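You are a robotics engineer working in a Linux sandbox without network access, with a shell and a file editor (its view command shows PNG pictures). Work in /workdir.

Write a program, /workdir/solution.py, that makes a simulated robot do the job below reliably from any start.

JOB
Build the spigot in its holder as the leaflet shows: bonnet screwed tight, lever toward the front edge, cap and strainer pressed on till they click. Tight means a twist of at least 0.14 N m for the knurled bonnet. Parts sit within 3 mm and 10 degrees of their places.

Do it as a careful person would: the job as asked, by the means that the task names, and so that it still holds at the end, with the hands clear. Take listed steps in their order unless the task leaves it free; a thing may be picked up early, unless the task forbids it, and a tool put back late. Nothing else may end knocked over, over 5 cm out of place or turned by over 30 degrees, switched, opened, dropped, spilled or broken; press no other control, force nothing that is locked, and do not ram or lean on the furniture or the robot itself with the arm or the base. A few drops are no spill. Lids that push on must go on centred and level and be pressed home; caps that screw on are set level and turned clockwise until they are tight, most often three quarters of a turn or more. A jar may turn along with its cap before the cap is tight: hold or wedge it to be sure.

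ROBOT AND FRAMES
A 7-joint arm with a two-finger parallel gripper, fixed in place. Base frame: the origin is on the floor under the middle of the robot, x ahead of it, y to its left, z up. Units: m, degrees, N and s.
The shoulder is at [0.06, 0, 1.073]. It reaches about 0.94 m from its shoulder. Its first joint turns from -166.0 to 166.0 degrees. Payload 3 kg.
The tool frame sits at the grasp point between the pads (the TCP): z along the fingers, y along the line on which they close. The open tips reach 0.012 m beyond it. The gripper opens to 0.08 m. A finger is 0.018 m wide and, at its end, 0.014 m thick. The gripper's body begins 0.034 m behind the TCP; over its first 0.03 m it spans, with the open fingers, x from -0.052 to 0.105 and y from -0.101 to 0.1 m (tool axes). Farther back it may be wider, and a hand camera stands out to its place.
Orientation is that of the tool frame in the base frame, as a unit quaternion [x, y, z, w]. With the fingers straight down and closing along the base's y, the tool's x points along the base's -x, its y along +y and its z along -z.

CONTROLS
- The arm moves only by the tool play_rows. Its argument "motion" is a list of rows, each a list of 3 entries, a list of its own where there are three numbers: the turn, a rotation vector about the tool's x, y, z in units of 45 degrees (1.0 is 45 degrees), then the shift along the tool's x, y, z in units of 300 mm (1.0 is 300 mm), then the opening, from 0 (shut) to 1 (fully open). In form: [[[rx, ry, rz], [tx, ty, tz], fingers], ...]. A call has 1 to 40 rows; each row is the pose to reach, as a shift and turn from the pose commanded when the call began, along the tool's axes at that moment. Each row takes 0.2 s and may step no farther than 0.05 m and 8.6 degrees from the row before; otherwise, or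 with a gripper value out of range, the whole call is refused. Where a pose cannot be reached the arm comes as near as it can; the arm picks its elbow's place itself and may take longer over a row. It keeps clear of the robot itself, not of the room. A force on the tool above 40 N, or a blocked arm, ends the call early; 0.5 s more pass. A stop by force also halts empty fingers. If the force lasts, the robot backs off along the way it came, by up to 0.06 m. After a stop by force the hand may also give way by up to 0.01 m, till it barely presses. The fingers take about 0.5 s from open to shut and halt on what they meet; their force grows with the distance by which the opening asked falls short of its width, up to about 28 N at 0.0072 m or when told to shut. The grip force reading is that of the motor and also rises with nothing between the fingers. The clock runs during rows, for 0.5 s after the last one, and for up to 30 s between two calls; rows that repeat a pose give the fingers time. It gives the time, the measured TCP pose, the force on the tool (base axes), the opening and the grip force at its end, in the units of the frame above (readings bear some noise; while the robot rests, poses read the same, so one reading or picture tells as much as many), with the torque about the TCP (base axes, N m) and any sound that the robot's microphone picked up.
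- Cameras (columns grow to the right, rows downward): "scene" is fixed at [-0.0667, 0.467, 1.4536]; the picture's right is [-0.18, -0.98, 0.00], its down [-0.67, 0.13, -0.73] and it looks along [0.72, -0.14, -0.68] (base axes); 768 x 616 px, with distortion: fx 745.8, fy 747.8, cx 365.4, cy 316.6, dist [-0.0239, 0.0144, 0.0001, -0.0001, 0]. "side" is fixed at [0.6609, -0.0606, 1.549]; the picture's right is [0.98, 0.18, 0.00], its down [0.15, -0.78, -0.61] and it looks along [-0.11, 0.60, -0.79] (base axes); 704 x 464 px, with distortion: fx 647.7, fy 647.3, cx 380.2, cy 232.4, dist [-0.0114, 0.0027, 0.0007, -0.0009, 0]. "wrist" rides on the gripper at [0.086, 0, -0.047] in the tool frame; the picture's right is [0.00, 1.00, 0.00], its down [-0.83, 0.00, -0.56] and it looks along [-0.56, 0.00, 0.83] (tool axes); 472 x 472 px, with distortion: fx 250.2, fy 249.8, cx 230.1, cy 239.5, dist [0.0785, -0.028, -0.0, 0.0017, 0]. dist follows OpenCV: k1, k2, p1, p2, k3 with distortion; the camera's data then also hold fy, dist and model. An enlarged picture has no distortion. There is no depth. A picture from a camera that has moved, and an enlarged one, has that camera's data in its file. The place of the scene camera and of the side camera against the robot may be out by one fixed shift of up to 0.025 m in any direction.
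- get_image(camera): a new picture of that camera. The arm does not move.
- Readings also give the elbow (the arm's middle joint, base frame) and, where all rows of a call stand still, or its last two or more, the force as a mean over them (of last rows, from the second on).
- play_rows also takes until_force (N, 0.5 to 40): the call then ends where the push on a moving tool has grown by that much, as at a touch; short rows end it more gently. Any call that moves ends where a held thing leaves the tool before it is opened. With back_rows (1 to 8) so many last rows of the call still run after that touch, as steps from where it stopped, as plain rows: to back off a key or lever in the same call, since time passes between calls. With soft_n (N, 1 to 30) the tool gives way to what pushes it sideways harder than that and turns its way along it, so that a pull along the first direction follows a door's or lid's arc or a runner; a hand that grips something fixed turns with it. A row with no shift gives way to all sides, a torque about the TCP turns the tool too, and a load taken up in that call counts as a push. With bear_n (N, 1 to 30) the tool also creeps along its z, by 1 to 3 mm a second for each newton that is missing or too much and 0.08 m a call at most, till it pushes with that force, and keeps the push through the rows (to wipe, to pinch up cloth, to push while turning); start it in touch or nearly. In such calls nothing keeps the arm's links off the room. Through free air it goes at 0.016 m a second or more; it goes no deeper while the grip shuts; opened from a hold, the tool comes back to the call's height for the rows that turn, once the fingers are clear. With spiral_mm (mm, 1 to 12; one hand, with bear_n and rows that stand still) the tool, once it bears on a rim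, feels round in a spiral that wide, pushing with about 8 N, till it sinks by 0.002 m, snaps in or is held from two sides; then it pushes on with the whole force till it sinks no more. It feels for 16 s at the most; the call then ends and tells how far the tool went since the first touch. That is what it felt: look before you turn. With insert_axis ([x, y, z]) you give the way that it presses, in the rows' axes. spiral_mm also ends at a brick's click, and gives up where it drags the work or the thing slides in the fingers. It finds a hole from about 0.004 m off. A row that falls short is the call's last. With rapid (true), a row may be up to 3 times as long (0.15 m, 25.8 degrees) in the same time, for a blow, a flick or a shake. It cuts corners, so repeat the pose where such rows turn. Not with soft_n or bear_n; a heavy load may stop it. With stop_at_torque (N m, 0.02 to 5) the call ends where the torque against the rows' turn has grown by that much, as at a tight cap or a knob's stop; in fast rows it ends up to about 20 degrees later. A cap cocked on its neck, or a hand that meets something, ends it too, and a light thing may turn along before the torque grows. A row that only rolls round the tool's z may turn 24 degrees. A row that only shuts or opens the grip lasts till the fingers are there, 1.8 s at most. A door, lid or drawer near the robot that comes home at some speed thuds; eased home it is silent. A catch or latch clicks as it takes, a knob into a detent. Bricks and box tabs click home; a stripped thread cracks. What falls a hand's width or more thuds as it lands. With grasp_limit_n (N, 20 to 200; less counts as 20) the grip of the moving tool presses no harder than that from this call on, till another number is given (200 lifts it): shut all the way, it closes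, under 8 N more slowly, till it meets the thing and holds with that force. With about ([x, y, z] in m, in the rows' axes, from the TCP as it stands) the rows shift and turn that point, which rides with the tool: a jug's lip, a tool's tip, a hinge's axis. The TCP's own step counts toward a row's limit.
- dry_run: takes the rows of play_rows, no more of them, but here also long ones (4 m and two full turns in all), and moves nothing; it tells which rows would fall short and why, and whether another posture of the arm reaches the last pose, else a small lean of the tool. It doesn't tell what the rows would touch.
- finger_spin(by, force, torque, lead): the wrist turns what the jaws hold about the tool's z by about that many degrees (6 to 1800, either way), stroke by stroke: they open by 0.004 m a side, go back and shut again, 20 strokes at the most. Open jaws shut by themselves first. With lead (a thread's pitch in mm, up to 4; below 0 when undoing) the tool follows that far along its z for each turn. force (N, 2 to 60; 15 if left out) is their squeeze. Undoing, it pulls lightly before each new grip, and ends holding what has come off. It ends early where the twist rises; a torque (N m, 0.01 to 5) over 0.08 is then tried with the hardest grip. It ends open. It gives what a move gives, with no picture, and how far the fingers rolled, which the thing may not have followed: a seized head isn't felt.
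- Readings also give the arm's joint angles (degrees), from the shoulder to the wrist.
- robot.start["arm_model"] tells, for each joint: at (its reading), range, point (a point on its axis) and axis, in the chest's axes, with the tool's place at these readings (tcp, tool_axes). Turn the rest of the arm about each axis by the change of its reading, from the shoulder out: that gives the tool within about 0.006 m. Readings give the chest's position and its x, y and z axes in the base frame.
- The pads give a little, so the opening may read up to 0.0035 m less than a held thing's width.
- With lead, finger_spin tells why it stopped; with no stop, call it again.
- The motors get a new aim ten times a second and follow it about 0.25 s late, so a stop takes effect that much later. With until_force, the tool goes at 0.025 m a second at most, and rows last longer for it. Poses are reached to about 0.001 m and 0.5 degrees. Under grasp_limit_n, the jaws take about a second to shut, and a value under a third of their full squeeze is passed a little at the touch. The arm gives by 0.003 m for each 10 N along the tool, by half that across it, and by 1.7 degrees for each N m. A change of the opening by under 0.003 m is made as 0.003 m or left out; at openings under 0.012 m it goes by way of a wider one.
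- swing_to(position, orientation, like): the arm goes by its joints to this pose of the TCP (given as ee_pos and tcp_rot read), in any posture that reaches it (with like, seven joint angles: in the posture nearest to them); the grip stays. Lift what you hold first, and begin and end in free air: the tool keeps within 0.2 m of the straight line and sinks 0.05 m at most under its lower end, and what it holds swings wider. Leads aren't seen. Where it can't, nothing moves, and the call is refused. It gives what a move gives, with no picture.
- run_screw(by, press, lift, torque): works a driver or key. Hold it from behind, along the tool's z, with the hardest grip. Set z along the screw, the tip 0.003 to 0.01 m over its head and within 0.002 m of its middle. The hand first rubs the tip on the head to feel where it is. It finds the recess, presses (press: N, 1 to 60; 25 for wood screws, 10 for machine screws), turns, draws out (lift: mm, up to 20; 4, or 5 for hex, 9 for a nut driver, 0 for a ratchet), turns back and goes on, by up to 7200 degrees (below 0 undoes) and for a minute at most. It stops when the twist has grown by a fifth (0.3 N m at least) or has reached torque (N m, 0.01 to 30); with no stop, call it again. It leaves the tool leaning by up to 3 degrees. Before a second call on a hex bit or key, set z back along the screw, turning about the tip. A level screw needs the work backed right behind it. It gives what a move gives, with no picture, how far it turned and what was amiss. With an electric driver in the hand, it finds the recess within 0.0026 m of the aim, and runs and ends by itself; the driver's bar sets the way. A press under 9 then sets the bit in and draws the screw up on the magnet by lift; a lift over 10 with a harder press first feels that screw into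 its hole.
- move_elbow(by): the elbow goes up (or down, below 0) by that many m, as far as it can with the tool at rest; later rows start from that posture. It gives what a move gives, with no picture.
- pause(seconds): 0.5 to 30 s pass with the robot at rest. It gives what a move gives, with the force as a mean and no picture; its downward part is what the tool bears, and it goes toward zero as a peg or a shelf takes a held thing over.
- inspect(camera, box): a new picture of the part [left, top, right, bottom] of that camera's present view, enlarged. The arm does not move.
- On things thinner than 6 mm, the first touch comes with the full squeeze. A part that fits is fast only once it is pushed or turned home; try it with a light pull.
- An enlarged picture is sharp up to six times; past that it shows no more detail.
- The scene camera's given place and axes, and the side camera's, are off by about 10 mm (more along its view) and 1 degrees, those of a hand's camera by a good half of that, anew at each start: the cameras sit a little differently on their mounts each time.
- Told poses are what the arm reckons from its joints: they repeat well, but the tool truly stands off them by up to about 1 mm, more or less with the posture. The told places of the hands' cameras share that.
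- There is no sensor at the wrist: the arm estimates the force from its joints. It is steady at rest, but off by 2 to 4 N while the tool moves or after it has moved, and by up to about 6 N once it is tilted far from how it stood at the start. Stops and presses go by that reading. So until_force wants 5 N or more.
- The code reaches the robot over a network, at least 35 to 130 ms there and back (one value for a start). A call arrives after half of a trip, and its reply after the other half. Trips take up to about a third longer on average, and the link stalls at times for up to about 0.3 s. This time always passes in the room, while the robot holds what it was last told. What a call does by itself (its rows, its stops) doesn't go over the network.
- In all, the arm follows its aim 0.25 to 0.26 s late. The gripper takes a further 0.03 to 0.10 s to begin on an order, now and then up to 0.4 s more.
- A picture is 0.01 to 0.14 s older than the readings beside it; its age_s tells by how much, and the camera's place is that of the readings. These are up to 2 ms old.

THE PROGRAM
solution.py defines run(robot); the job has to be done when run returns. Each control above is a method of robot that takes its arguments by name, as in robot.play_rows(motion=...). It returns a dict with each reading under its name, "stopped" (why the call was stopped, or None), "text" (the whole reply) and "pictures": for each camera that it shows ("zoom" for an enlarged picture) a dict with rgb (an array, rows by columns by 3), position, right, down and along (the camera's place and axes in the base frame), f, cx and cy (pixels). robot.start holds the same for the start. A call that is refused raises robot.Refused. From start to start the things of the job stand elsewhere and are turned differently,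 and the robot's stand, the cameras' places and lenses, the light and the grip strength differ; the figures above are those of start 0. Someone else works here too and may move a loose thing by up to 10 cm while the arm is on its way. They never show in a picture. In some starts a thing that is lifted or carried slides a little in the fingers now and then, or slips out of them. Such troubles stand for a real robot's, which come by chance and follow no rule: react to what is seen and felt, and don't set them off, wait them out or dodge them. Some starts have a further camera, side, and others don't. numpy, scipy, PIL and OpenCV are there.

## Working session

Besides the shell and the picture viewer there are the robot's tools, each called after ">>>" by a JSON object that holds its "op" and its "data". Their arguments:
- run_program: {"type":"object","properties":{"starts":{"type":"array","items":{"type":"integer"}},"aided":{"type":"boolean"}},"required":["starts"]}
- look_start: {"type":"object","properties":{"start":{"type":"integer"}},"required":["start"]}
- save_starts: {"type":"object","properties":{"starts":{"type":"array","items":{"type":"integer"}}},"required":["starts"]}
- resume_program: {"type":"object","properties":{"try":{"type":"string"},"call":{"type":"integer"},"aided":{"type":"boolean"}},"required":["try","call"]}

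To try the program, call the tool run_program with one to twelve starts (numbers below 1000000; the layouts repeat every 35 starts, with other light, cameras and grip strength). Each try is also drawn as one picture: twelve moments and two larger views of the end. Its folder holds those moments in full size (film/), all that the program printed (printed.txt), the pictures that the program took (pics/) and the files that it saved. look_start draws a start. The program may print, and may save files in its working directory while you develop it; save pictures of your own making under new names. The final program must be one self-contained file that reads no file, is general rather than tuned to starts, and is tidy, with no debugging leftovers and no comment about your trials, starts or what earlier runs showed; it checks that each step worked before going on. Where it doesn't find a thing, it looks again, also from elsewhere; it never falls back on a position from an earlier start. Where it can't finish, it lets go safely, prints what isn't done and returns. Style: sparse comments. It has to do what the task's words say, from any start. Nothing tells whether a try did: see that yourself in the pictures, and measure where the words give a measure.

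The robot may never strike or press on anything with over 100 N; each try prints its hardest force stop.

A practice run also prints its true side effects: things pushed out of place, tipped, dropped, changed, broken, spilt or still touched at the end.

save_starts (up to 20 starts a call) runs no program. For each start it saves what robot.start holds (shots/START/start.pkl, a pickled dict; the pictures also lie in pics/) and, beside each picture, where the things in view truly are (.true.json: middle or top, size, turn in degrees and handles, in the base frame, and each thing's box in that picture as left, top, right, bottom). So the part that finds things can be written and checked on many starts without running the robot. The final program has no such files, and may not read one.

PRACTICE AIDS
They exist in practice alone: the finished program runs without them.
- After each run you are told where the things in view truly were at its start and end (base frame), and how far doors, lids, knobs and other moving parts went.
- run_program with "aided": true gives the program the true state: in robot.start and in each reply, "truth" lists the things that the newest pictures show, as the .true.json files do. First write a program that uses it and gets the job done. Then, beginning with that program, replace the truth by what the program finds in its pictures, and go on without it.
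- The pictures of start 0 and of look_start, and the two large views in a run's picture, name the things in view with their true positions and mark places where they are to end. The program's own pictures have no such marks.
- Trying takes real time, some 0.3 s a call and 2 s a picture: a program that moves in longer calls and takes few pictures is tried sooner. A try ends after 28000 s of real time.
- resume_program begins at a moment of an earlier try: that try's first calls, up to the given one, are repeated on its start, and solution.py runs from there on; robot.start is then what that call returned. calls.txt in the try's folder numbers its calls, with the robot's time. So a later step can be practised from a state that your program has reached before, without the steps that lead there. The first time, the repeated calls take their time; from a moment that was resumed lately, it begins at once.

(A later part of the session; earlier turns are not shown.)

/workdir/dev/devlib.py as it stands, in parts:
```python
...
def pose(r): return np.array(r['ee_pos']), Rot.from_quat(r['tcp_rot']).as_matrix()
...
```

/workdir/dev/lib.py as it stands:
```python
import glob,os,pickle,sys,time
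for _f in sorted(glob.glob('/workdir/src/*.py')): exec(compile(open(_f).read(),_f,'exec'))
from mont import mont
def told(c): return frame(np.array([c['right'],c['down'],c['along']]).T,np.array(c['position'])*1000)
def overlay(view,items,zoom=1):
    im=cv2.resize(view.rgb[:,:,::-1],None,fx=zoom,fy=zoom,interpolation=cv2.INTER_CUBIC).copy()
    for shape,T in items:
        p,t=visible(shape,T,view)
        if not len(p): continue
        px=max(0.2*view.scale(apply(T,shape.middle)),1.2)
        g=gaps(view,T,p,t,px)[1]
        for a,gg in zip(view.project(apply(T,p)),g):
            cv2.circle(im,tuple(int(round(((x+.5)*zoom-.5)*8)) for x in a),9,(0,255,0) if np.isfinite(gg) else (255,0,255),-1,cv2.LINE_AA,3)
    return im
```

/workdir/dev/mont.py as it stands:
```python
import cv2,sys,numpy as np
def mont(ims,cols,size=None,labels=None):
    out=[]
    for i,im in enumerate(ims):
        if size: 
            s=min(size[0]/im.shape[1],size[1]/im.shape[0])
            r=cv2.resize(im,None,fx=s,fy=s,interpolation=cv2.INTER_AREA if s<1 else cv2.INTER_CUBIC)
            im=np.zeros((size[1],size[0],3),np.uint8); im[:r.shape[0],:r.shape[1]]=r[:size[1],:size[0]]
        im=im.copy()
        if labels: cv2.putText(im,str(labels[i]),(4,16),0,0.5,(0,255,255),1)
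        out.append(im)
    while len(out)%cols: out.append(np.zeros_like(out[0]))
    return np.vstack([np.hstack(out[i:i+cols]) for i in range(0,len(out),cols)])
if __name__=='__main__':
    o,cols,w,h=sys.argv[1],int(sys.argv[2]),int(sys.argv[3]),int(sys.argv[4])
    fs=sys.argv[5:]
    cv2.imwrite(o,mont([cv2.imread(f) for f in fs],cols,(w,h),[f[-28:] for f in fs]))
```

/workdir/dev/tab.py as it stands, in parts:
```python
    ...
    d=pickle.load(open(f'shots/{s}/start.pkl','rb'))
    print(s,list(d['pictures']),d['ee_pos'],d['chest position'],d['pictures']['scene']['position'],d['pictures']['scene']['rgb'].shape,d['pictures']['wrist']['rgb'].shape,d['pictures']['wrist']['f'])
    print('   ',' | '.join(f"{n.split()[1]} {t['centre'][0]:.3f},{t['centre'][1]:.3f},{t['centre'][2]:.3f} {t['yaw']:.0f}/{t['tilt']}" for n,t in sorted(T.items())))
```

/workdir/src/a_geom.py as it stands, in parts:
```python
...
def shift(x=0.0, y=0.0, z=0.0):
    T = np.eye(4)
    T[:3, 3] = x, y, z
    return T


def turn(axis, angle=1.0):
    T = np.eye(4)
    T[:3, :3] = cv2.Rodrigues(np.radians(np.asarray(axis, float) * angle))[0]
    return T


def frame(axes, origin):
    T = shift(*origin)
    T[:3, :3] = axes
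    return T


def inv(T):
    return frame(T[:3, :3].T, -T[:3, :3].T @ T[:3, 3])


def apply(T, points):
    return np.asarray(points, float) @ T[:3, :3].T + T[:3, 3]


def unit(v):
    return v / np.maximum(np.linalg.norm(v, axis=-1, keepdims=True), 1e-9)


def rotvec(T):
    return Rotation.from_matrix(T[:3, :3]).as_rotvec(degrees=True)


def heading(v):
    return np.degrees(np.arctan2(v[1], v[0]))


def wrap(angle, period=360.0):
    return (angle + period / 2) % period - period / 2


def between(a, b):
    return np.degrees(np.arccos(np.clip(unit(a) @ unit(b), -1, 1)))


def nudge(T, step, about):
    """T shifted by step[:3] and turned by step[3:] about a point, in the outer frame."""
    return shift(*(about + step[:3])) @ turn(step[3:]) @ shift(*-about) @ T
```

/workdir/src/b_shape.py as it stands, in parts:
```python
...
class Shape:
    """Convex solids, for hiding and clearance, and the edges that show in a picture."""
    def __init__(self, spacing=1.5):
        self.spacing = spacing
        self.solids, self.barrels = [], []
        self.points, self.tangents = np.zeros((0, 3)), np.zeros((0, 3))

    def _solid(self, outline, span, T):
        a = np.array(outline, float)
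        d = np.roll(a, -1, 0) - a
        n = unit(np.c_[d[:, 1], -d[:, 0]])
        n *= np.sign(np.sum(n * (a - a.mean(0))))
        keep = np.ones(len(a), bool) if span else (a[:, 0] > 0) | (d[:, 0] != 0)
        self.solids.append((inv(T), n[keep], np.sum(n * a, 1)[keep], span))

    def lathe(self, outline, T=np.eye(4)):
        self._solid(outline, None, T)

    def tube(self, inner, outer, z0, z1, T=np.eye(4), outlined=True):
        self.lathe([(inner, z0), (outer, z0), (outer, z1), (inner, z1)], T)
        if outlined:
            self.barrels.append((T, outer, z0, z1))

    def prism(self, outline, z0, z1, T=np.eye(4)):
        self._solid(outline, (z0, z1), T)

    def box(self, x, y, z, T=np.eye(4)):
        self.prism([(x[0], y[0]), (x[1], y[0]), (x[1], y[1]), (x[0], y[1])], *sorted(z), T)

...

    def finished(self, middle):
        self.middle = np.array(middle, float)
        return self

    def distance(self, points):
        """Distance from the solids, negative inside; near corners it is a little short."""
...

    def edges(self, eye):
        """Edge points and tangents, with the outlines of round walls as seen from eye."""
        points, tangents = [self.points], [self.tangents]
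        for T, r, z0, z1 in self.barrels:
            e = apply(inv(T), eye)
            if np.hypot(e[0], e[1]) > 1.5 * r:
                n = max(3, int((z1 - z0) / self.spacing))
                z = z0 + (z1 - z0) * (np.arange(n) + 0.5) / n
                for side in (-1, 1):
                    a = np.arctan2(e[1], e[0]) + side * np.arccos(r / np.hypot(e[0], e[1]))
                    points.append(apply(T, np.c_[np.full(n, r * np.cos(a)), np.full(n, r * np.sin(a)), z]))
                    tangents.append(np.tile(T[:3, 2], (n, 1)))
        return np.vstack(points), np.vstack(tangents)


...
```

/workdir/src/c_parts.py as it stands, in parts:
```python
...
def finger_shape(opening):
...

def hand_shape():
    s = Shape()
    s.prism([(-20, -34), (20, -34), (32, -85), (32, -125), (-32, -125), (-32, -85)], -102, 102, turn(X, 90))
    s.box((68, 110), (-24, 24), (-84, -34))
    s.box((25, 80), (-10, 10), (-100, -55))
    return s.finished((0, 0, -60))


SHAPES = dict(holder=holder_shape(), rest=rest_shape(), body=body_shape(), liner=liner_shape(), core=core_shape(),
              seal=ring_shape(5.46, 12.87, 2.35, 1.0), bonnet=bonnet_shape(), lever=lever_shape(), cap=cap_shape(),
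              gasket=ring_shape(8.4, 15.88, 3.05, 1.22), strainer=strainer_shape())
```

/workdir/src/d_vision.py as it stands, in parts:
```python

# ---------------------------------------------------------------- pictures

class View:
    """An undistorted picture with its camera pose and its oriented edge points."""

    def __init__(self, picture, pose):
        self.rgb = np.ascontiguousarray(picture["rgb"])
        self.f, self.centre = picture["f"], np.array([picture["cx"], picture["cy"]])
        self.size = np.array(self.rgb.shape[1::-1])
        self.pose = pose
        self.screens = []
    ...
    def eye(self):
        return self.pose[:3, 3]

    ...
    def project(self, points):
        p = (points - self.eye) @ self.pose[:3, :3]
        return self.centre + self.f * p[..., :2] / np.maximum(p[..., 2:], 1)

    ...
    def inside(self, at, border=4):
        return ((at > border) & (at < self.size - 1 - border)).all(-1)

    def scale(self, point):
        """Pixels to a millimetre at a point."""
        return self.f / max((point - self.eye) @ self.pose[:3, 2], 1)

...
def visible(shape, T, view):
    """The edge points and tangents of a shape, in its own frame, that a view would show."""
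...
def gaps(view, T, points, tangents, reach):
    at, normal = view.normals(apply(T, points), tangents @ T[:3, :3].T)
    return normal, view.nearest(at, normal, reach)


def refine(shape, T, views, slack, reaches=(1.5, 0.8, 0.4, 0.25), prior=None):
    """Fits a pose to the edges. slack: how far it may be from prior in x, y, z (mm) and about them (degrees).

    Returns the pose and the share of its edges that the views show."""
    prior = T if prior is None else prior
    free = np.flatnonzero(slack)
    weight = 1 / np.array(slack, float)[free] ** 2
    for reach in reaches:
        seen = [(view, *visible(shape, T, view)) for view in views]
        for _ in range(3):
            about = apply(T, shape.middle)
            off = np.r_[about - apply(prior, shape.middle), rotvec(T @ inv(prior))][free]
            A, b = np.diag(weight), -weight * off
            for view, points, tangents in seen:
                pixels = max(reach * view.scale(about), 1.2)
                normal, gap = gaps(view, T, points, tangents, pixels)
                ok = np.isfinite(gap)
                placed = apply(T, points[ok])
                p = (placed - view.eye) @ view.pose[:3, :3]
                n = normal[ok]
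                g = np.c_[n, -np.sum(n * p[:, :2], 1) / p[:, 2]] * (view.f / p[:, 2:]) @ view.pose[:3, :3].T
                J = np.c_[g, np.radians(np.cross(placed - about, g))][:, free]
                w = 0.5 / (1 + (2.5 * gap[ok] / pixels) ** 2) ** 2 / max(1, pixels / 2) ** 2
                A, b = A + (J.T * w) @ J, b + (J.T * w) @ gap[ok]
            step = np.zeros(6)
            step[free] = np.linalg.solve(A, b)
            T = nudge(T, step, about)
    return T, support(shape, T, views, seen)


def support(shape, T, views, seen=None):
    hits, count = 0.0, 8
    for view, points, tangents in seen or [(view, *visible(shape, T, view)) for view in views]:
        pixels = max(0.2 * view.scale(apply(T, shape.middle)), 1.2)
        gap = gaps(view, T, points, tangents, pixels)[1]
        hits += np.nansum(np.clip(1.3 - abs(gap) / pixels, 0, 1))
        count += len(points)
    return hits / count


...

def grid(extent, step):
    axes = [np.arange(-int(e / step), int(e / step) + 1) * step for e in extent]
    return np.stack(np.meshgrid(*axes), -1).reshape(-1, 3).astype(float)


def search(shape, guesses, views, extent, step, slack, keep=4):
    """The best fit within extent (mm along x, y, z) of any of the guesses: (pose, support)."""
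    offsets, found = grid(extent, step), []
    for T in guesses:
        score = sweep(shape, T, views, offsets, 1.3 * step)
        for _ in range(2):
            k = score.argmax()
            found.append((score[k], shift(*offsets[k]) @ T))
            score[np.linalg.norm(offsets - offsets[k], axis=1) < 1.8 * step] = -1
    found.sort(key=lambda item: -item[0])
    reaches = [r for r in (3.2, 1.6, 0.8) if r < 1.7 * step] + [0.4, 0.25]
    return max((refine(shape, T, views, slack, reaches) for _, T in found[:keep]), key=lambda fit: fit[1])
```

View /workdir/v/m1.png

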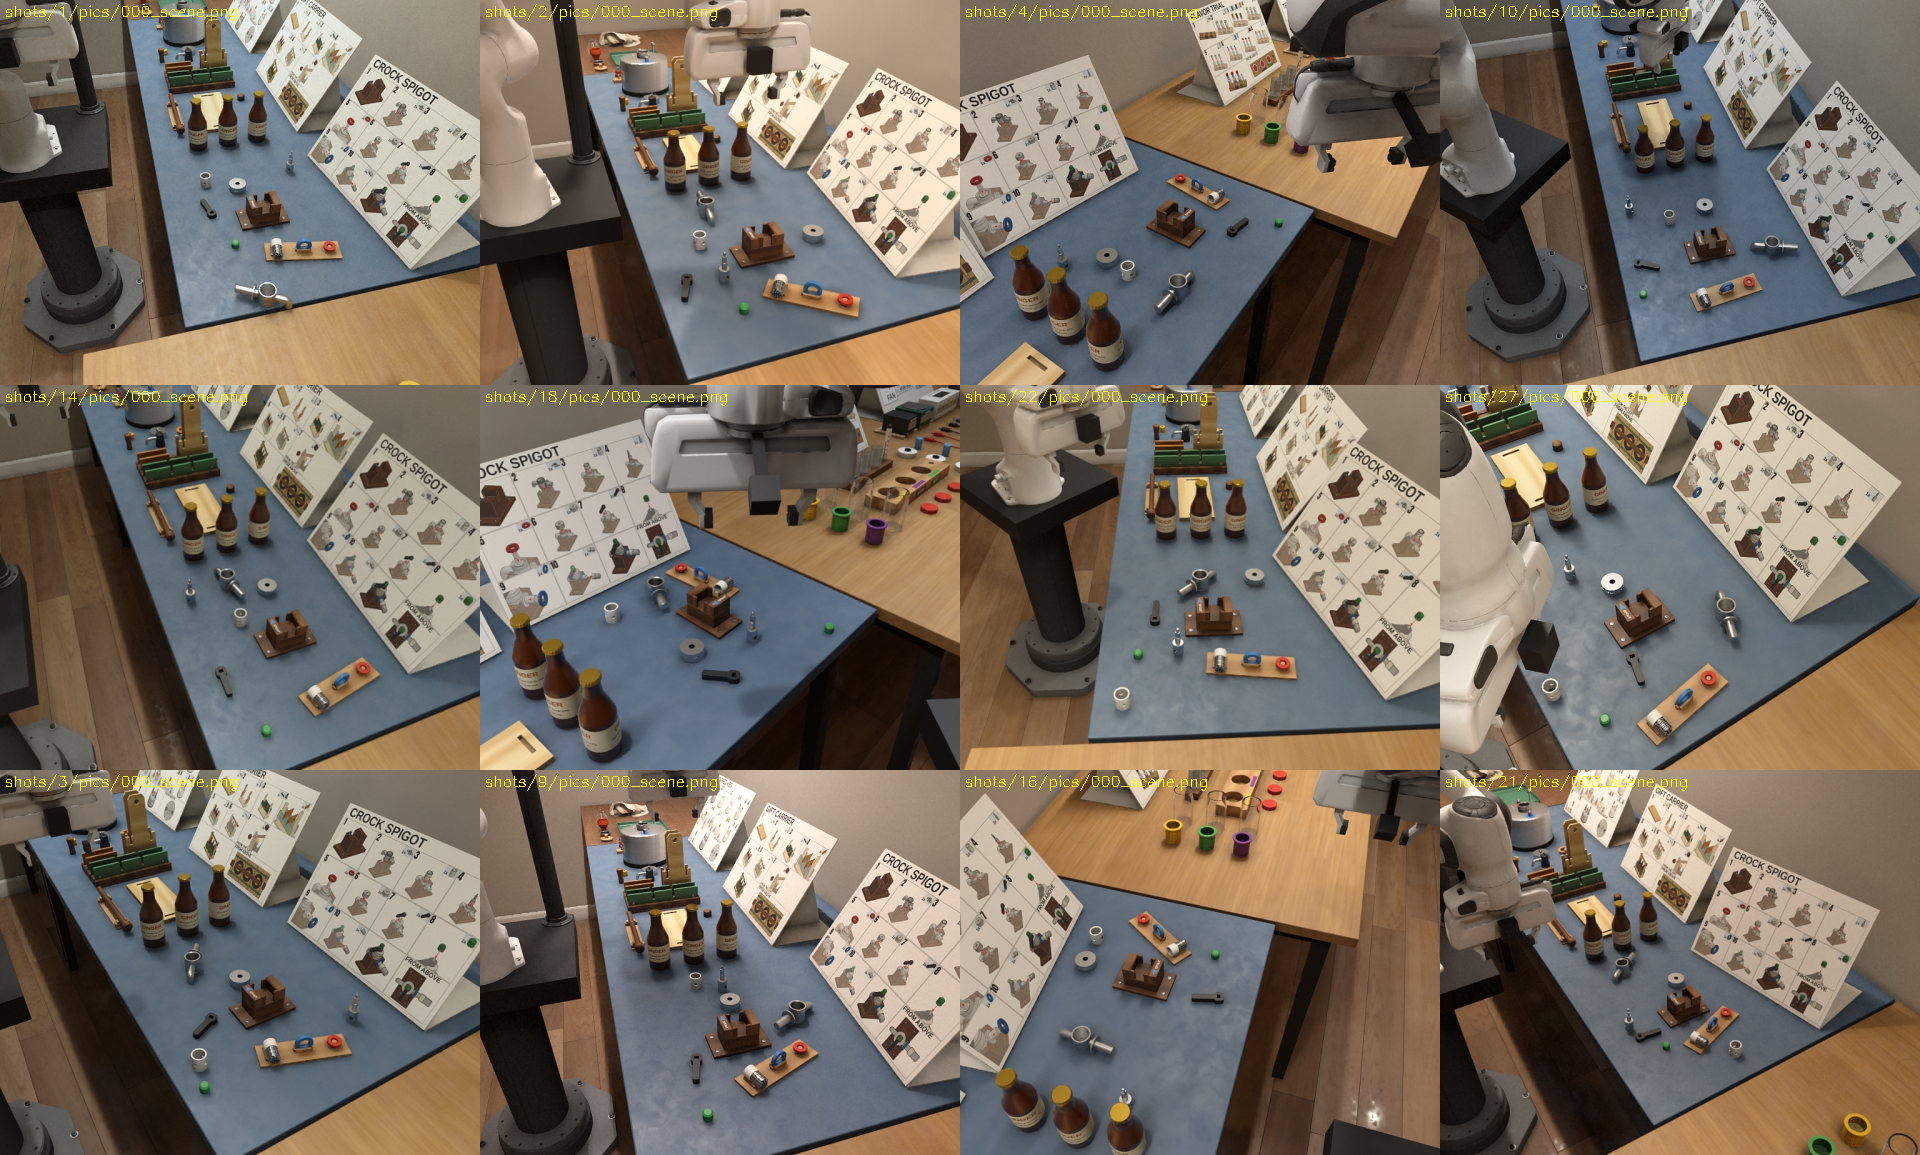

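```bash
cd /workdir; python3 - <<'E'
import re
s=open('src/b_shape.py').read()
s=s.replace('''    def finished(self, middle):
        self.middle = np.array(middle, float)
        return self
''','''    def finished(self, middle=(0, 0, 0)):
        self.middle = np.array(middle, float)
        self.radius = np.linalg.norm(self.corners - self.middle, axis=1).max()
        return self
''')
s=s.replace('''        self.points, self.tangents = np.zeros((0, 3)), np.zeros((0, 3))
''','''        self.points, self.tangents, self.corners = np.zeros((3, 0, 3))
''')
s=s.replace('''        self.solids.append((inv(T), n[keep], np.sum(n * a, 1)[keep], span))
''','''        self.solids.append((inv(T), n[keep], np.sum(n * a, 1)[keep], span))
        if span:
            corners = [(x, y, z) for x, y in a for z in span]
        else:
            corners = [(r * np.cos(k * np.pi / 6), r * np.sin(k * np.pi / 6), z) for r, z in a for k in range(12)]
        self.corners = np.vstack([self.corners, apply(T, corners)])
''')
s=s.replace('''    def edges(self, eye):''','''    def skin(self, step):
        """Points on the surface, about step apart."""
        lo, hi = self.corners.min(0), self.corners.max(0)
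        points = (lo + hi) / 2 + grid((hi - lo) / 2 + step, step)
        points = points[abs(self.distance(points)) < 0.55 * step]
        for _ in range(3):
            slope = np.transpose([self.distance(points + e) - self.distance(points - e) for e in 0.01 * np.eye(3)])
            points = points - unit(slope) * self.distance(points)[:, None]
        return np.vstack([points, self.corners])

    def edges(self, eye):''')
open('src/b_shape.py','w').write(s)
v=open('src/d_vision.py').read()
g=v[v.index('def grid('):v.index('def search(')]
v=v.replace(g,'')
old=v[v.index('def refine('):v.index('def support(')]
new='''def pull(view, T, points, tangents, about, reach):
    """The normal equations by which a view's edges shift a pose and turn it about a point."""
    pixels = max(reach * view.scale(about), 1.2)
    normal, gap = gaps(view, T, points, tangents, pixels)
    ok = np.isfinite(gap)
    placed, n = apply(T, points[ok]), normal[ok]
    p = (placed - view.eye) @ view.pose[:3, :3]
    g = np.c_[n, -np.sum(n * p[:, :2], 1) / p[:, 2]] * (view.f / p[:, 2:]) @ view.pose[:3, :3].T
    J = np.c_[g, np.radians(np.cross(placed - about, g))]
    w = 0.5 / (1 + (2.5 * gap[ok] / pixels) ** 2) ** 2 / max(1, pixels / 2) ** 2
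    return (J.T * w) @ J, (J.T * w) @ gap[ok]


def refine(shape, T, views, slack, reaches=(1.5, 0.8, 0.4, 0.25), prior=None, axes=np.eye(3)):
    """Fits a pose to the edges. slack: how far it may be from prior along axes (mm) and about them (degrees).

    Returns the pose and the share of its edges that the views show."""
    prior = T if prior is None else prior
    free = np.kron(np.eye(2), axes) * np.array(slack, float)
    scaled = np.linalg.pinv(free)
    for reach in reaches:
        seen = [(view, *visible(shape, T, view)) for view in views]
        for _ in range(3):
            about = apply(T, shape.middle)
            A, b = np.eye(6), -scaled @ np.r_[about - apply(prior, shape.middle), rotvec(T @ inv(prior))]
            for view, points, tangents in seen:
                stiffness, force = pull(view, T, points, tangents, about, reach)
                A, b = A + free.T @ stiffness @ free, b + free.T @ force
            T = nudge(T, free @ np.linalg.solve(A, b), about)
    return T, support(shape, T, views, seen)


'''
v=v.replace(old,new)
open('src/d_vision.py','w').write(v)
a=open('src/a_geom.py').read()
a=a.rstrip()+'\n\n\n'+g.rstrip()+'\n'
open('src/a_geom.py','w').write(a)
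c=open('src/c_parts.py').read()
old=c[c.index('def hand_shape('):c.index('SHAPES =')]
new='''def hand_shape():
    s = Shape()
    side = [(18, -34), (27, -90), (32, -100), (32, -125)]
    s.prism(side + [(-x, z) for x, z in side[::-1]], -102, 102, turn(X, 90))
    s.box((-53, -20), (-22, 22), (-86, -42))
    s.box((76, 114), (-19, 19), (-83, -44))
    s.prism([(20, -82), (80, -58), (85, -80), (25, -104)], -10, 10, turn(X, 90))
    s.tube(0, 50, -290, -105, outlined=False)
    return s.finished((0, 0, -60))


'''
c=c.replace(old,new)
open('src/c_parts.py','w').write(c)
E
cat > src/e_arm.py <<'E'


# ---------------------------------------------------------------- the arm

DOWN = turn(Y, 180)
MOUNT = frame(np.transpose([Y, (-0.8267, 0, -0.5627), (-0.5627, 0, 0.8267)]), (85.7, 0, -46.6))


def lean_of(T):
    """The turn about a level axis that takes a tool from upright to T."""
    return unit(np.cross(-Z, T[:3, 2])) * between(-Z, T[:3, 2])


class Joints:
    """The arm's geometry: which posture reaches a pose, and where its links are then."""

    def __init__(self, start):
        model = start["arm_model"]
        chest = frame(np.transpose(start["chest axes"]), 1000 * np.array(start["chest position"]))
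        self.zero, self.range = np.array(model["at"]), np.array(model["range"])
        self.points = apply(chest, 1000 * np.array(model["point"]))
        self.axes = unit(np.array(model["axis"]) @ chest[:3, :3].T)
        self.tool = chest @ frame(np.transpose(model["tool_axes"]), 1000 * np.array(model["tcp"]))
        self.shoulder = self.points[0]

    def bearing(self, T):
        return heading(T[:3, 3] - 200 * T[:3, 2] - self.shoulder)

    def roll(self, T):
        """About what the last joint reads at a pose."""
        yaw = heading(-(turn(-lean_of(T)) @ T)[:3, 0])
        middle = self.range[6].mean()
        return wrap(self.bearing(T) - yaw - middle) + middle

    def forward(self, angles):
        R, t = np.tile(np.eye(3), (len(angles), 1, 1)), np.zeros((len(angles), 3))
        points, axes = [], []
        for k in range(7):
            points.append(R @ self.points[k] + t)
            axes.append(R @ self.axes[k])
            step = Rotation.from_rotvec(axes[k] * (angles[:, [k]] - self.zero[k]), degrees=True).as_matrix()
            R, t = step @ R, np.einsum("nij,nj->ni", step, t - points[k]) + points[k]
        return R @ self.tool[:3, :3], R @ self.tool[:3, 3] + t, np.stack(points, 1), np.stack(axes, 1)

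    def solve(self, poses):
        """For each pose: the room (degrees) left to the joints' limits, below 0 if out of reach, and the joints' places."""
        poses = np.array(poses)
        angles = np.array([(self.bearing(T), 45, 0, 85, 0, 55, self.roll(T)) for T in poses])
        limits = self.range.copy()
        limits[3, 0] = 32  # the elbow is straight here
        mobility = np.array([1, 1, 0.15, 1, 0.6, 1, 1])
        for k in range(24):
            R, p, points, axes = self.forward(angles)
            twist = Rotation.from_matrix(poses[:, :3, :3] @ R.transpose(0, 2, 1)).as_rotvec()
            error = np.c_[(poses[:, :3, 3] - p) / 300, twist]
            J = np.concatenate([np.cross(axes, p[:, None] - points) / 300, axes], 2) * mobility[:, None]
            damped = J.transpose(0, 2, 1) @ J + (0.02 if k < 6 else 0.001) * np.eye(6)
            step = np.degrees(J @ np.linalg.solve(damped, error[..., None]))[..., 0] * mobility
            step /= np.maximum(1, abs(step).max(1, keepdims=True) / 20)
            angles = np.clip(angles + step, *limits.T)
        room = np.minimum(angles - limits[:, 0], limits[:, 1] - angles).min(1)
        return np.where(abs(error).max(1) < 0.002, room, -1), points

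    def path(self, A, B, step=20.0):
        """Poses from A to B: straight, and rolling the way that the last joint can go."""
        yaw = wrap(self.bearing(B) - self.bearing(A)) - self.roll(B) + self.roll(A)
        first, last = lean_of(A), lean_of(B)
        way = B[:3, 3] - A[:3, 3]
        n = int(max(np.linalg.norm(way) / step, (abs(yaw) + np.linalg.norm(last - first)) / 8)) + 1
        upright = turn(-first) @ A
        return [frame((turn(first + k * (last - first)) @ turn(Z, k * yaw) @ upright)[:3, :3], A[:3, 3] + k * way)
                for k in np.arange(1, n + 1) / n]


class Arm:
    """Moves the tool and takes pictures. Poses are in the frame that the wrist camera's told place gives."""

    def __init__(self, robot):
        self.robot, self.joints = robot, Joints(robot.start)
        self.bias, self.eye_error = np.zeros(3), np.eye(4)
        self.read(robot.start)
        self.aim, self.asked = self.tool, self.opening

    def read(self, reply):
        self.reply = reply
        self.tool = frame(Rotation.from_quat(reply["tcp_rot"]).as_matrix(), 1000 * np.array(reply["ee_pos"]) + self.bias)
        self.force, self.opening = np.array(reply["wrist_force"]), 1000 * reply["opening"]
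        return reply

    def rows(self, poses):
        steps = [inv(self.aim) @ T for T in poses]
        return [[(rotvec(D) / 45).tolist(), (D[:3, 3] / 300).tolist(), float(self.asked / 80)] for D in steps]

    def play(self, poses, **options):
        """One call. Returns why it stopped, or None."""
        reply = self.read(self.robot.play_rows(motion=self.rows(poses), **options))
        off = np.r_[poses[-1][:3, 3] - self.tool[:3, 3], rotvec(poses[-1] @ inv(self.tool))]
        slack = np.repeat([0.6, 0.3], 3) * (not reply["stopped"])
        self.aim = nudge(self.tool, np.clip(off, -slack, slack), self.tool[:3, 3])
        return reply["stopped"]

    def follow(self, poses, **options):
        for k in range(0, len(poses), 20):
            stopped = self.play(poses[k:k + 20] + poses[-1:] * (k + 20 >= len(poses)), **options)
            if stopped:
                return stopped

    def move(self, goal, step=20.0, **options):
        return self.follow(self.joints.path(self.aim, goal, step), **options)

    def settle(self, goal):
        """Goes to a pose close by as exactly as the arm can."""
        for _ in range(3):
            stopped = self.move(goal, 8)
            if stopped or abs(self.aim - goal)[:3, 3].max() < 0.1 and abs(rotvec(goal @ inv(self.aim))).max() < 0.1:
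                return stopped

    def grip(self, opening):
        self.asked = np.clip(opening, 0, 80)
        self.play([self.aim] * 2)

    def camera(self, tool):
        return tool @ MOUNT @ self.eye_error

    def picture(self, camera, box):
        picture = self.robot.inspect(camera=camera, box=[int(round(v)) for v in box])["pictures"]["zoom"]
        if camera != "wrist":
            return View(picture, told_pose(picture))
        tool = told_pose(picture) @ inv(MOUNT)
        change = tool[:3, 3] - self.tool[:3, 3]
        self.bias, self.tool, self.aim = self.bias + change, tool, shift(*change) @ self.aim
        view = View(picture, self.camera(tool))
        view.tool = tool
        return view

    def look(self, point, size, camera="wrist"):
        """An enlarged picture of about size mm round a point."""
        lens = self.robot.start["pictures"][camera]
        p = apply(inv(self.camera(self.tool) if camera == "wrist" else told_pose(lens)), point)
        ray, depth = p[:2] / max(p[2], 1), max(p[2], 1)
        square = min(ray @ ray, 1.5)
        at = (lens["cx"], lens["cy"]) + lens["f"] * ray * (1 + lens["dist"][0] * square + lens["dist"][1] * square ** 2)
        limit = np.array(lens["rgb"].shape[1::-1]) - 1
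        half = limit / 2 * np.clip(lens["f"] * size / depth / limit.min(), 0.17, 1)
        at = np.clip(at, half, limit - half)
        return self.picture(camera, np.r_[at - half, at + half])
E
python3 - <<'E'
s=open('/workdir/src/d_vision.py').read()
s=s.replace('''class View:''','''def told_pose(picture):
    axes = np.transpose([picture["right"], picture["down"], picture["along"]])
    return frame(Rotation.from_matrix(axes).as_matrix(), 1000 * np.array(picture["position"]))


class View:''',1)
open('/workdir/src/d_vision.py','w').write(s)
E
cat > dev/t5.py <<'E'
exec(open('dev/lib.py').read())
for s in range(0,35,4):
    d=pickle.load(open(f'shots/{s}/start.pkl','rb'))
    T=frame(Rotation.from_quat(d['tcp_rot']).as_matrix(),1000*np.array(d['ee_pos']))
    J=Joints(d)
    E=inv(T)@told_pose(d['pictures']['wrist'])@inv(MOUNT)
    E2=inv(J.tool)@told_pose(d['pictures']['wrist'])@inv(MOUNT)
    print(s,E[:3,3].round(2),rotvec(E).round(2),E2[:3,3].round(2),rotvec(E2).round(2),d['tcp_rot'],d['pictures']['wrist']['dist'],d['pictures']['wrist']['f'],d['pictures']['wrist']['cx'])
L=pickle.load(open('runs/007_start0/log.pkl','rb')); J=Joints(L['start'])
P=[frame(Rotation.from_quat(e['r']['tcp_rot']).as_matrix(),1000*np.array(e['r']['ee_pos'])) for e in L['log']]
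t=time.time(); room,pts=J.solve(P); print(len(P),time.time()-t)
for e,r,p in list(zip(L['log'],room,pts))[::4]: print(e['r']['joint angles'],round(r,1),(p[3]-1000*np.array(e['r']['elbow'])).round())
t=time.time(); print(len(hand_shape().skin(10)),len(finger_shape(30).skin(3)),len(SHAPES['body'].skin(3)),time.time()-t)
E
PYTHONPATH=dev python3 dev/t5.py
```

```text
Traceback (most recent call last):
  File "/workdir/dev/t5.py", line 1, in <module>
    exec(open('dev/lib.py').read())
    ~~~~^^^^^^^^^^^^^^^^^^^^^^^^^^^
  File "<string>", line 2, in <module>
  File "/workdir/src/a_geom.py", line 4, in <module>
    import cv2
ModuleNotFoundError: No module named 'cv2'
```

```bash
cd /workdir; echo "PP=$PYTHONPATH"; python3 dev/t5.py
```

```text
0 [-0.   -0.64  0.3 ] [-0.12 -0.   -0.11] [ 0.5  -0.64  0.1 ] [-0.11 -0.02 -0.11] [0.0, 1.0, 0.0, 0.0] [ 0.0785 -0.028  -0.      0.0017  0.    ] 250.2 230.1
4 [-0.98  0.32  0.15] [ 0.02  0.03 -0.02] [-0.98  0.42  0.15] [0.03 0.04 0.01] [0.0, 1.0, 0.0, 0.0] [ 0.0785 -0.028  -0.      0.0017  0.    ] 250.2 230.1
8 [-0.11  0.82  0.27] [ 0.02 -0.    0.07] [-0.01  0.68  0.27] [-0.01  0.05  0.09] [0.001, 1.0, 0.0, -0.001] [ 0.0785 -0.028  -0.      0.0017  0.    ] 250.2 230.1
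12 [0.01 1.13 0.13] [ 0.02  0.02 -0.04] [-0.19  1.13  0.23] [ 0.08  0.   -0.02] [-0.001, 1.0, -0.001, 0.0] [ 0.0785 -0.028  -0.      0.0017  0.    ] 250.2 230.1
16 [-0.3  -0.76 -0.09] [ 0.08  0.   -0.  ] [-0.49 -0.96 -0.09] [ 0.09  0.02 -0.04] [0.0, 1.0, 0.0, 0.0] [ 0.0785 -0.028  -0.      0.0017  0.    ] 250.2 230.1
20 [ 1.48 -0.02  0.36] [ 0.04  0.09 -0.09] [ 1.38 -0.02  0.36] [ 0.02  0.05 -0.08] [-0.001, 1.0, 0.0, 0.001] [ 0.0785 -0.028  -0.      0.0017  0.    ] 250.2 230.1
24 [ 0.87 -0.55  0.26] [-0.05 -0.03 -0.19] [ 0.65 -0.48  0.06] [-0.03 -0.01 -0.14] [0.001, 1.0, 0.0, 0.0] [ 0.0785 -0.028  -0.      0.0017  0.    ] 250.2 230.1
28 [ 1.78 -0.21  0.64] [-0.04  0.1  -0.05] [ 1.78 -0.22  0.24] [-0.04  0.08 -0.02] [-0.001, 1.0, -0.001, 0.0] [ 0.0785 -0.028  -0.      0.0017  0.    ] 250.2 230.1
32 [ 0.51 -1.28 -0.  ] [0.15 0.13 0.13] [ 0.27 -1.03  0.3 ] [0.09 0.16 0.12] [-0.002, 1.0, 0.002, 0.0] [ 0.0785 -0.028  -0.      0.0017  0.    ] 250.2 230.1
68 0.020355224609375
[32.0, 29.9, 9.9, 112.4, -7.6, 38.7, 1.5] 61.6 [-16.  18.   0.]
[32.0, 29.9, 9.9, 112.4, -7.6, 38.7, 1.5] 61.6 [-16.  18.   0.]
[38.1, 58.4, 8.6, 56.5, -7.6, 85.5, 0.8] 24.5 [-9. 10.  1.]
[42.2, 42.7, 12.9, 88.1, -11.8, 60.3, -0.6] 56.3 [-25.  20.   2.]
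[32.7, 38.5, 20.7, 97.1, -29.3, 51.9, -61.2] 62.8 [-41.  34.   7.]
[17.5, 35.2, 25.1, 105.1, -20.5, 43.9, -76.5] 66.8 [-41.  49.   9.]
[22.5, 25.1, 16.6, 120.9, -35.6, 40.0, -63.7] 52.1 [-24.  30.   2.]
[25.0, 42.3, 12.3, 94.5, -38.8, 49.1, -68.8] 57.7 [-21.  30.   3.]
[25.0, 42.3, 12.3, 94.5, -38.8, 49.1, -68.8] 57.7 [-21.  30.   3.]
[17.0, 34.8, 11.7, 107.7, -10.9, 38.4, -24.8] 65.0 [-15.  28.   3.]
[36.8, 38.5, -4.5, 100.0, 4.5, 41.7, 60.0] 56.3 [  7. -10.   1.]
[48.9, 39.8, -6.0, 92.6, 5.2, 48.0, 85.3] 30.7 [ 10. -11.   1.]
[48.9, 39.8, -6.0, 92.6, 5.2, 48.0, 85.3] 30.7 [ 10. -11.   1.]
[89.9, 43.8, -53.2, 111.6, 64.7, 41.0, 118.6] -1.0 [ 102. -113.   47.]
[73.4, 42.6, -45.1, 114.3, 92.5, 33.4, 87.2] -1.0 [  87. -131.   31.]
[61.1, 48.5, -36.8, 78.2, 30.5, 93.3, -0.3] 47.6 [ 44. -65.  20.]
[61.5, 48.4, -37.0, 78.5, 30.0, 93.1, 0.2] 47.9 [ 45. -66.  20.]
1421 1198 2156 0.021173954010009766
```

```bash
cd /workdir; cat > src/f_find.py <<'E'


# ---------------------------------------------------------------- finding things

def tints(view):
    """Redness against blue and against green for each pixel, as logs of ratios, and the log of brightness."""
    r, g, b = np.log(cv2.GaussianBlur(view.rgb.astype(np.float32), (0, 0), 1.0) + 6).transpose(2, 0, 1)
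    return r - b, r - g, (r + g + b) / 3


def shares(view, mask, points):
    """For each row of points, the share that falls on a mask."""
    at = view.project(points)
    u, v = np.clip(np.rint(at).astype(int), 0, view.size - 1).transpose(2, 0, 1)
    return (mask[v, u] & view.inside(at)).mean(1)


def holder_spots(view, shoulder):
    """Places in reach where something of the holder's colour and size stands on the bench, the likeliest first."""
    places = np.r_[shoulder[:2], TABLE] + grid((900, 900, 0), 8)
    places = places[(np.linalg.norm(places - shoulder, axis=1) < 950) & view.inside(view.project(places))]
    warmth, redness, light = tints(view)
    ring = apply(np.eye(4), [turn(Z, a)[:3, 0] for a in range(0, 360, 20)])
    brown = (warmth > 0.25) & (redness > 0.17) & (light < np.percentile(light, 90) - 0.45)
    score = shares(view, brown, places[:, None] + np.vstack([22 * ring + 8 * Z, 22 * ring + 45 * Z, 36 * ring + 8 * Z]))
    score *= shares(view, warmth < 0.05, places[:, None] + np.vstack([95 * ring, 125 * ring]))
    spots = []
    while len(spots) < 4 and len(score) and score.max() > 0.15:
        spots.append(places[score.argmax()])
        score[np.linalg.norm(places - spots[-1], axis=1) < 70] = 0
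    return spots
E
cat > dev/t6.py <<'E'
exec(open('dev/lib.py').read())
ims=[]
for s in range(35):
    d=pickle.load(open(f'shots/{s}/start.pkl','rb'))
    out=[]
    for cam in ('scene','side'):
        p=d['pictures'][cam]; v=View(p,told_pose(p)); t=time.time()
        spots=holder_spots(v,np.array([60,0,1073.])); t1=time.time()-t
        fits=[search(SHAPES['holder'],[shift(*q)@turn(Z,a) for a in range(0,180,10)],[v],(28,28,0),4,(30,30,0,0,0,20),keep=3) for q in spots]
        out.append(' '.join(f"({T[0,3]:.0f},{T[1,3]:.0f},{heading(T[:3,0]):.0f}) {sc:.2f}" for T,sc in fits)+f' [{t1:.1f} {time.time()-t:.1f}]')
    print(s,' || '.join(out))
E
python3 dev/t6.py
```

```text
0 (596,457,135) 0.71 (538,423,131) 0.21 (417,243,68) 0.22 (445,704,119) 0.18 [0.1 0.7] || (599,478,135) 0.65 (315,643,119) 0.27 (311,342,135) 0.30 (260,391,140) 0.26 [0.1 0.7]
1 (389,556,0) 0.53 (422,305,90) 0.25 (485,305,90) 0.26 (-111,260,90) 0.35 [0.2 0.8] || (423,559,-0) 0.62 (-496,637,78) 0.39 (-425,631,94) 0.43 (60,474,79) 0.33 [0.3 0.9]
2 (346,461,1) 0.60 (-637,566,76) 0.39 (-518,550,74) 0.40 (366,452,0) 0.28 [0.2 0.8] || (391,451,-1) 0.72 (454,429,142) 0.26 (331,412,92) 0.24 (240,205,78) 0.25 [0.1 0.7]
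3 (405,623,-0) 0.57 (-434,730,69) 0.40 (-473,548,78) 0.34 (10,556,172) 0.26 [0.1 0.7] || (455,614,1) 0.56 (515,635,99) 0.23 (156,709,132) 0.15 (432,583,12) 0.21 [0.0 0.6]
4 (809,91,135) 0.56 (667,377,20) 0.21 (787,93,135) 0.32 (613,353,142) 0.24 [0.1 0.6] || (767,96,135) 0.62 (266,754,20) 0.43 (163,815,23) 0.38 (467,320,131) 0.27 [0.2 0.8]
5 (527,497,0) 0.60 (671,240,90) 0.16 (513,235,108) 0.19 (220,584,77) 0.20 [0.0 0.7] || (530,510,0) 0.69 (-100,227,90) 0.34 (-32,253,1) 0.26 (359,267,1) 0.22 [0.1 0.7]
6 (532,441,132) 0.45 (531,420,136) 0.28 (208,711,130) 0.25 (389,168,135) 0.14 [0.1 0.7] || (542,409,136) 0.64 (519,412,135) 0.31 (410,695,15) 0.20 (455,115,60) 0.13 [0.1 0.6]
7 (396,558,-0) 0.67 (98,653,49) 0.19 (192,299,-1) 0.22 (333,299,-3) 0.27 [0.1 0.7] || (374,557,-0) 0.63 (-436,655,71) 0.42 (19,484,164) 0.25 (-15,303,173) 0.22 [0.1 0.7]
8 (531,529,-1) 0.52 (-403,641,61) 0.33 (-288,641,155) 0.26 (546,459,-0) 0.20 [0.1 0.7] || (549,513,-0) 0.69 (316,268,90) 0.15 (421,289,75) 0.30 (515,273,92) 0.18 [0.1 0.6]
9 (474,516,1) 0.60 (-450,594,79) 0.32 (-515,606,80) 0.43 (271,271,90) 0.21 [0.2 0.7] || (484,534,-0) 0.62 (-421,678,61) 0.41 (-342,632,69) 0.41 (25,247,1) 0.18 [0.2 0.8]
10 (697,140,134) 0.48 (484,-53,48) 0.22 (592,-143,135) 0.25 (115,326,45) 0.33 [0.2 0.8] || (711,92,136) 0.59 (753,68,49) 0.22 (605,364,78) 0.22 (614,524,117) 0.29 [0.1 0.6]
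11 (496,503,-2) 0.65 (133,460,151) 0.25 (-297,425,76) 0.25 (128,556,142) 0.24 [0.1 0.7] || (464,527,-1) 0.61 (-322,436,69) 0.23 (480,487,2) 0.28 (122,451,52) 0.25 [0.3 0.8]
12 (475,520,0) 0.62 (615,503,29) 0.22 (-443,635,157) 0.36 (465,548,46) 0.23 [0.1 0.7] || (485,532,-0) 0.58 (-388,673,63) 0.37 (496,499,49) 0.27 (-346,647,63) 0.56 [0.2 0.8]
13 (452,620,-1) 0.48 (445,342,-1) 0.16 (162,675,50) 0.21 (367,340,111) 0.20 [0.0 0.7] || (421,611,-0) 0.67 (-497,725,159) 0.35 (-412,659,71) 0.32 (47,539,69) 0.32 [0.1 0.7]
14 (219,713,-1) 0.67 (60,428,90) 0.20 (138,427,90) 0.19 (252,426,88) 0.24 [0.1 0.7] || (268,699,0) 0.66 (-45,597,60) 0.18 (399,430,68) 0.33 (-46,403,173) 0.12 [0.1 0.7]
15 (559,465,-0) 0.56 (-303,534,77) 0.31 (-423,592,73) 0.31 (-495,595,76) 0.44 [0.1 0.7] || (608,448,0) 0.66 (289,335,110) 0.18 (592,475,-0) 0.23 (291,448,40) 0.21 [0.1 0.7]
16 (348,625,-0) 0.56 (155,368,10) 0.16 (267,346,173) 0.26 (307,341,173) 0.29 [0.1 0.7] || (328,622,0) 0.65 (-482,653,83) 0.47 (-109,507,-1) 0.38 (402,380,89) 0.15 [0.1 0.7]
17 (541,515,1) 0.54 (680,247,0) 0.23 (-523,634,77) 0.41 (566,231,90) 0.29 [0.2 0.8] || (551,523,0) 0.59 (-381,616,76) 0.45 (-329,603,76) 0.52 (-461,636,77) 0.41 [0.3 0.8]
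18 (417,533,136) 0.65 (484,550,51) 0.23 (247,781,118) 0.17 (326,816,122) 0.21 [0.1 0.7] || (381,553,135) 0.63 (380,533,132) 0.27 (92,737,105) 0.28 (139,412,136) 0.18 [0.1 0.7]
19 (323,519,1) 0.55 (-577,622,73) 0.38 (-29,429,77) 0.42 (456,520,81) 0.22 [0.1 0.7] || (343,521,0) 0.66 (32,595,78) 0.23 (396,548,78) 0.22 (27,539,165) 0.27 [0.1 0.6]
20 (456,557,-1) 0.62 (111,242,-1) 0.08 (160,304,0) 0.11 (29,278,0) 0.13 [0.1 0.7] || (459,545,-0) 0.60 (149,301,89) 0.17 (198,289,180) 0.19 (143,453,114) 0.22 [0.1 0.7]
21 (516,549,0) 0.65 (-357,628,162) 0.24 (-393,640,160) 0.32 (517,520,4) 0.26 [0.1 0.8] || (541,565,0) 0.62 (524,558,1) 0.26 (441,302,-2) 0.26 (564,284,88) 0.22 [0.1 0.7]
22 (767,-35,135) 0.45 (128,691,41) 0.28 (118,731,38) 0.38 (374,215,48) 0.37 [0.3 0.9] || (765,-20,136) 0.61 (446,183,28) 0.33 (203,695,118) 0.34 (554,-204,126) 0.10 [0.3 0.8]
23 (363,552,-0) 0.49 (-511,667,71) 0.30 (-10,479,72) 0.26 (-569,280,87) 0.33 [0.1 0.7] || (393,553,-1) 0.64 (225,300,22) 0.10 (446,293,60) 0.18 (351,324,-1) 0.16 [0.1 0.7]
24 (237,602,0) 0.51 (-135,511,79) 0.35 (138,316,-0) 0.23 (289,316,0) 0.29 [0.1 0.7] || (319,564,0) 0.58 (220,334,172) 0.30 (324,308,82) 0.31 (428,294,82) 0.35 [0.1 0.7]
25 (418,635,-0) 0.54 (60,551,155) 0.23 (385,382,89) 0.20 (54,384,90) 0.16 [0.1 0.7] || (446,603,0) 0.63 (128,509,13) 0.24 (551,357,90) 0.14 (424,341,3) 0.16 [0.1 0.7]
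26 (528,399,136) 0.67 (362,210,47) 0.25 (325,247,42) 0.20 (407,100,48) 0.27 [0.1 0.7] || (523,418,135) 0.63 (418,168,50) 0.25 (337,189,137) 0.18 (285,304,42) 0.26 [0.1 0.7]
27 (507,279,136) 0.61 (493,241,48) 0.20 (328,596,115) 0.24 (838,221,41) 0.07 [0.1 0.7] || (531,241,135) 0.59 (513,224,134) 0.30 (842,190,136) 0.11 (457,-33,45) 0.41 [0.1 0.6]
28 (503,451,-0) 0.69 (536,177,1) 0.18 (368,176,-1) 0.15 (597,148,90) 0.36 [0.1 0.7] || (502,469,1) 0.59 (187,549,78) 0.21 (666,211,90) 0.20 (428,180,168) 0.18 [0.1 0.7]
29 (461,561,-1) 0.50 (170,611,139) 0.17 (450,535,7) 0.24 (160,659,31) 0.19 [0.1 0.7] || (424,572,-1) 0.66 (-520,712,158) 0.37 (404,609,175) 0.32 (-426,675,159) 0.31 [0.2 0.7]
30 (506,459,1) 0.52 (387,157,-2) 0.11 (561,187,-3) 0.13 (346,129,90) 0.28 [0.1 0.7] || (536,455,-0) 0.64 (460,178,172) 0.26 (546,195,-5) 0.30 (656,207,89) 0.36 [0.1 0.7]
31 (424,638,-0) 0.53 (440,601,1) 0.26 (11,344,-1) 0.12 (58,344,-1) 0.13 [0.1 0.7] || (436,617,0) 0.56 (-424,757,57) 0.49 (-369,720,57) 0.43 (440,583,100) 0.31 [0.2 0.8]
32 (472,632,1) 0.62 (-438,747,156) 0.36 (488,602,2) 0.26 (120,577,149) 0.28 [0.1 0.7] || (502,607,-0) 0.62 (319,324,83) 0.24 (384,328,173) 0.26 (487,346,177) 0.24 [0.1 0.6]
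33 (393,618,0) 0.59 (448,647,109) 0.22 (329,352,92) 0.20 (387,353,92) 0.12 [0.1 0.7] || (378,595,-1) 0.62 (-478,656,168) 0.29 (-13,512,79) 0.26 (49,328,0) 0.20 [0.1 0.7]
34 (519,509,-0) 0.60 (-334,604,68) 0.28 (159,461,146) 0.24 (193,519,147) 0.23 [0.1 0.7] || (531,521,-0) 0.63 (-348,660,59) 0.43 (-292,626,59) 0.53 (549,500,0) 0.30 [0.2 0.8]
```

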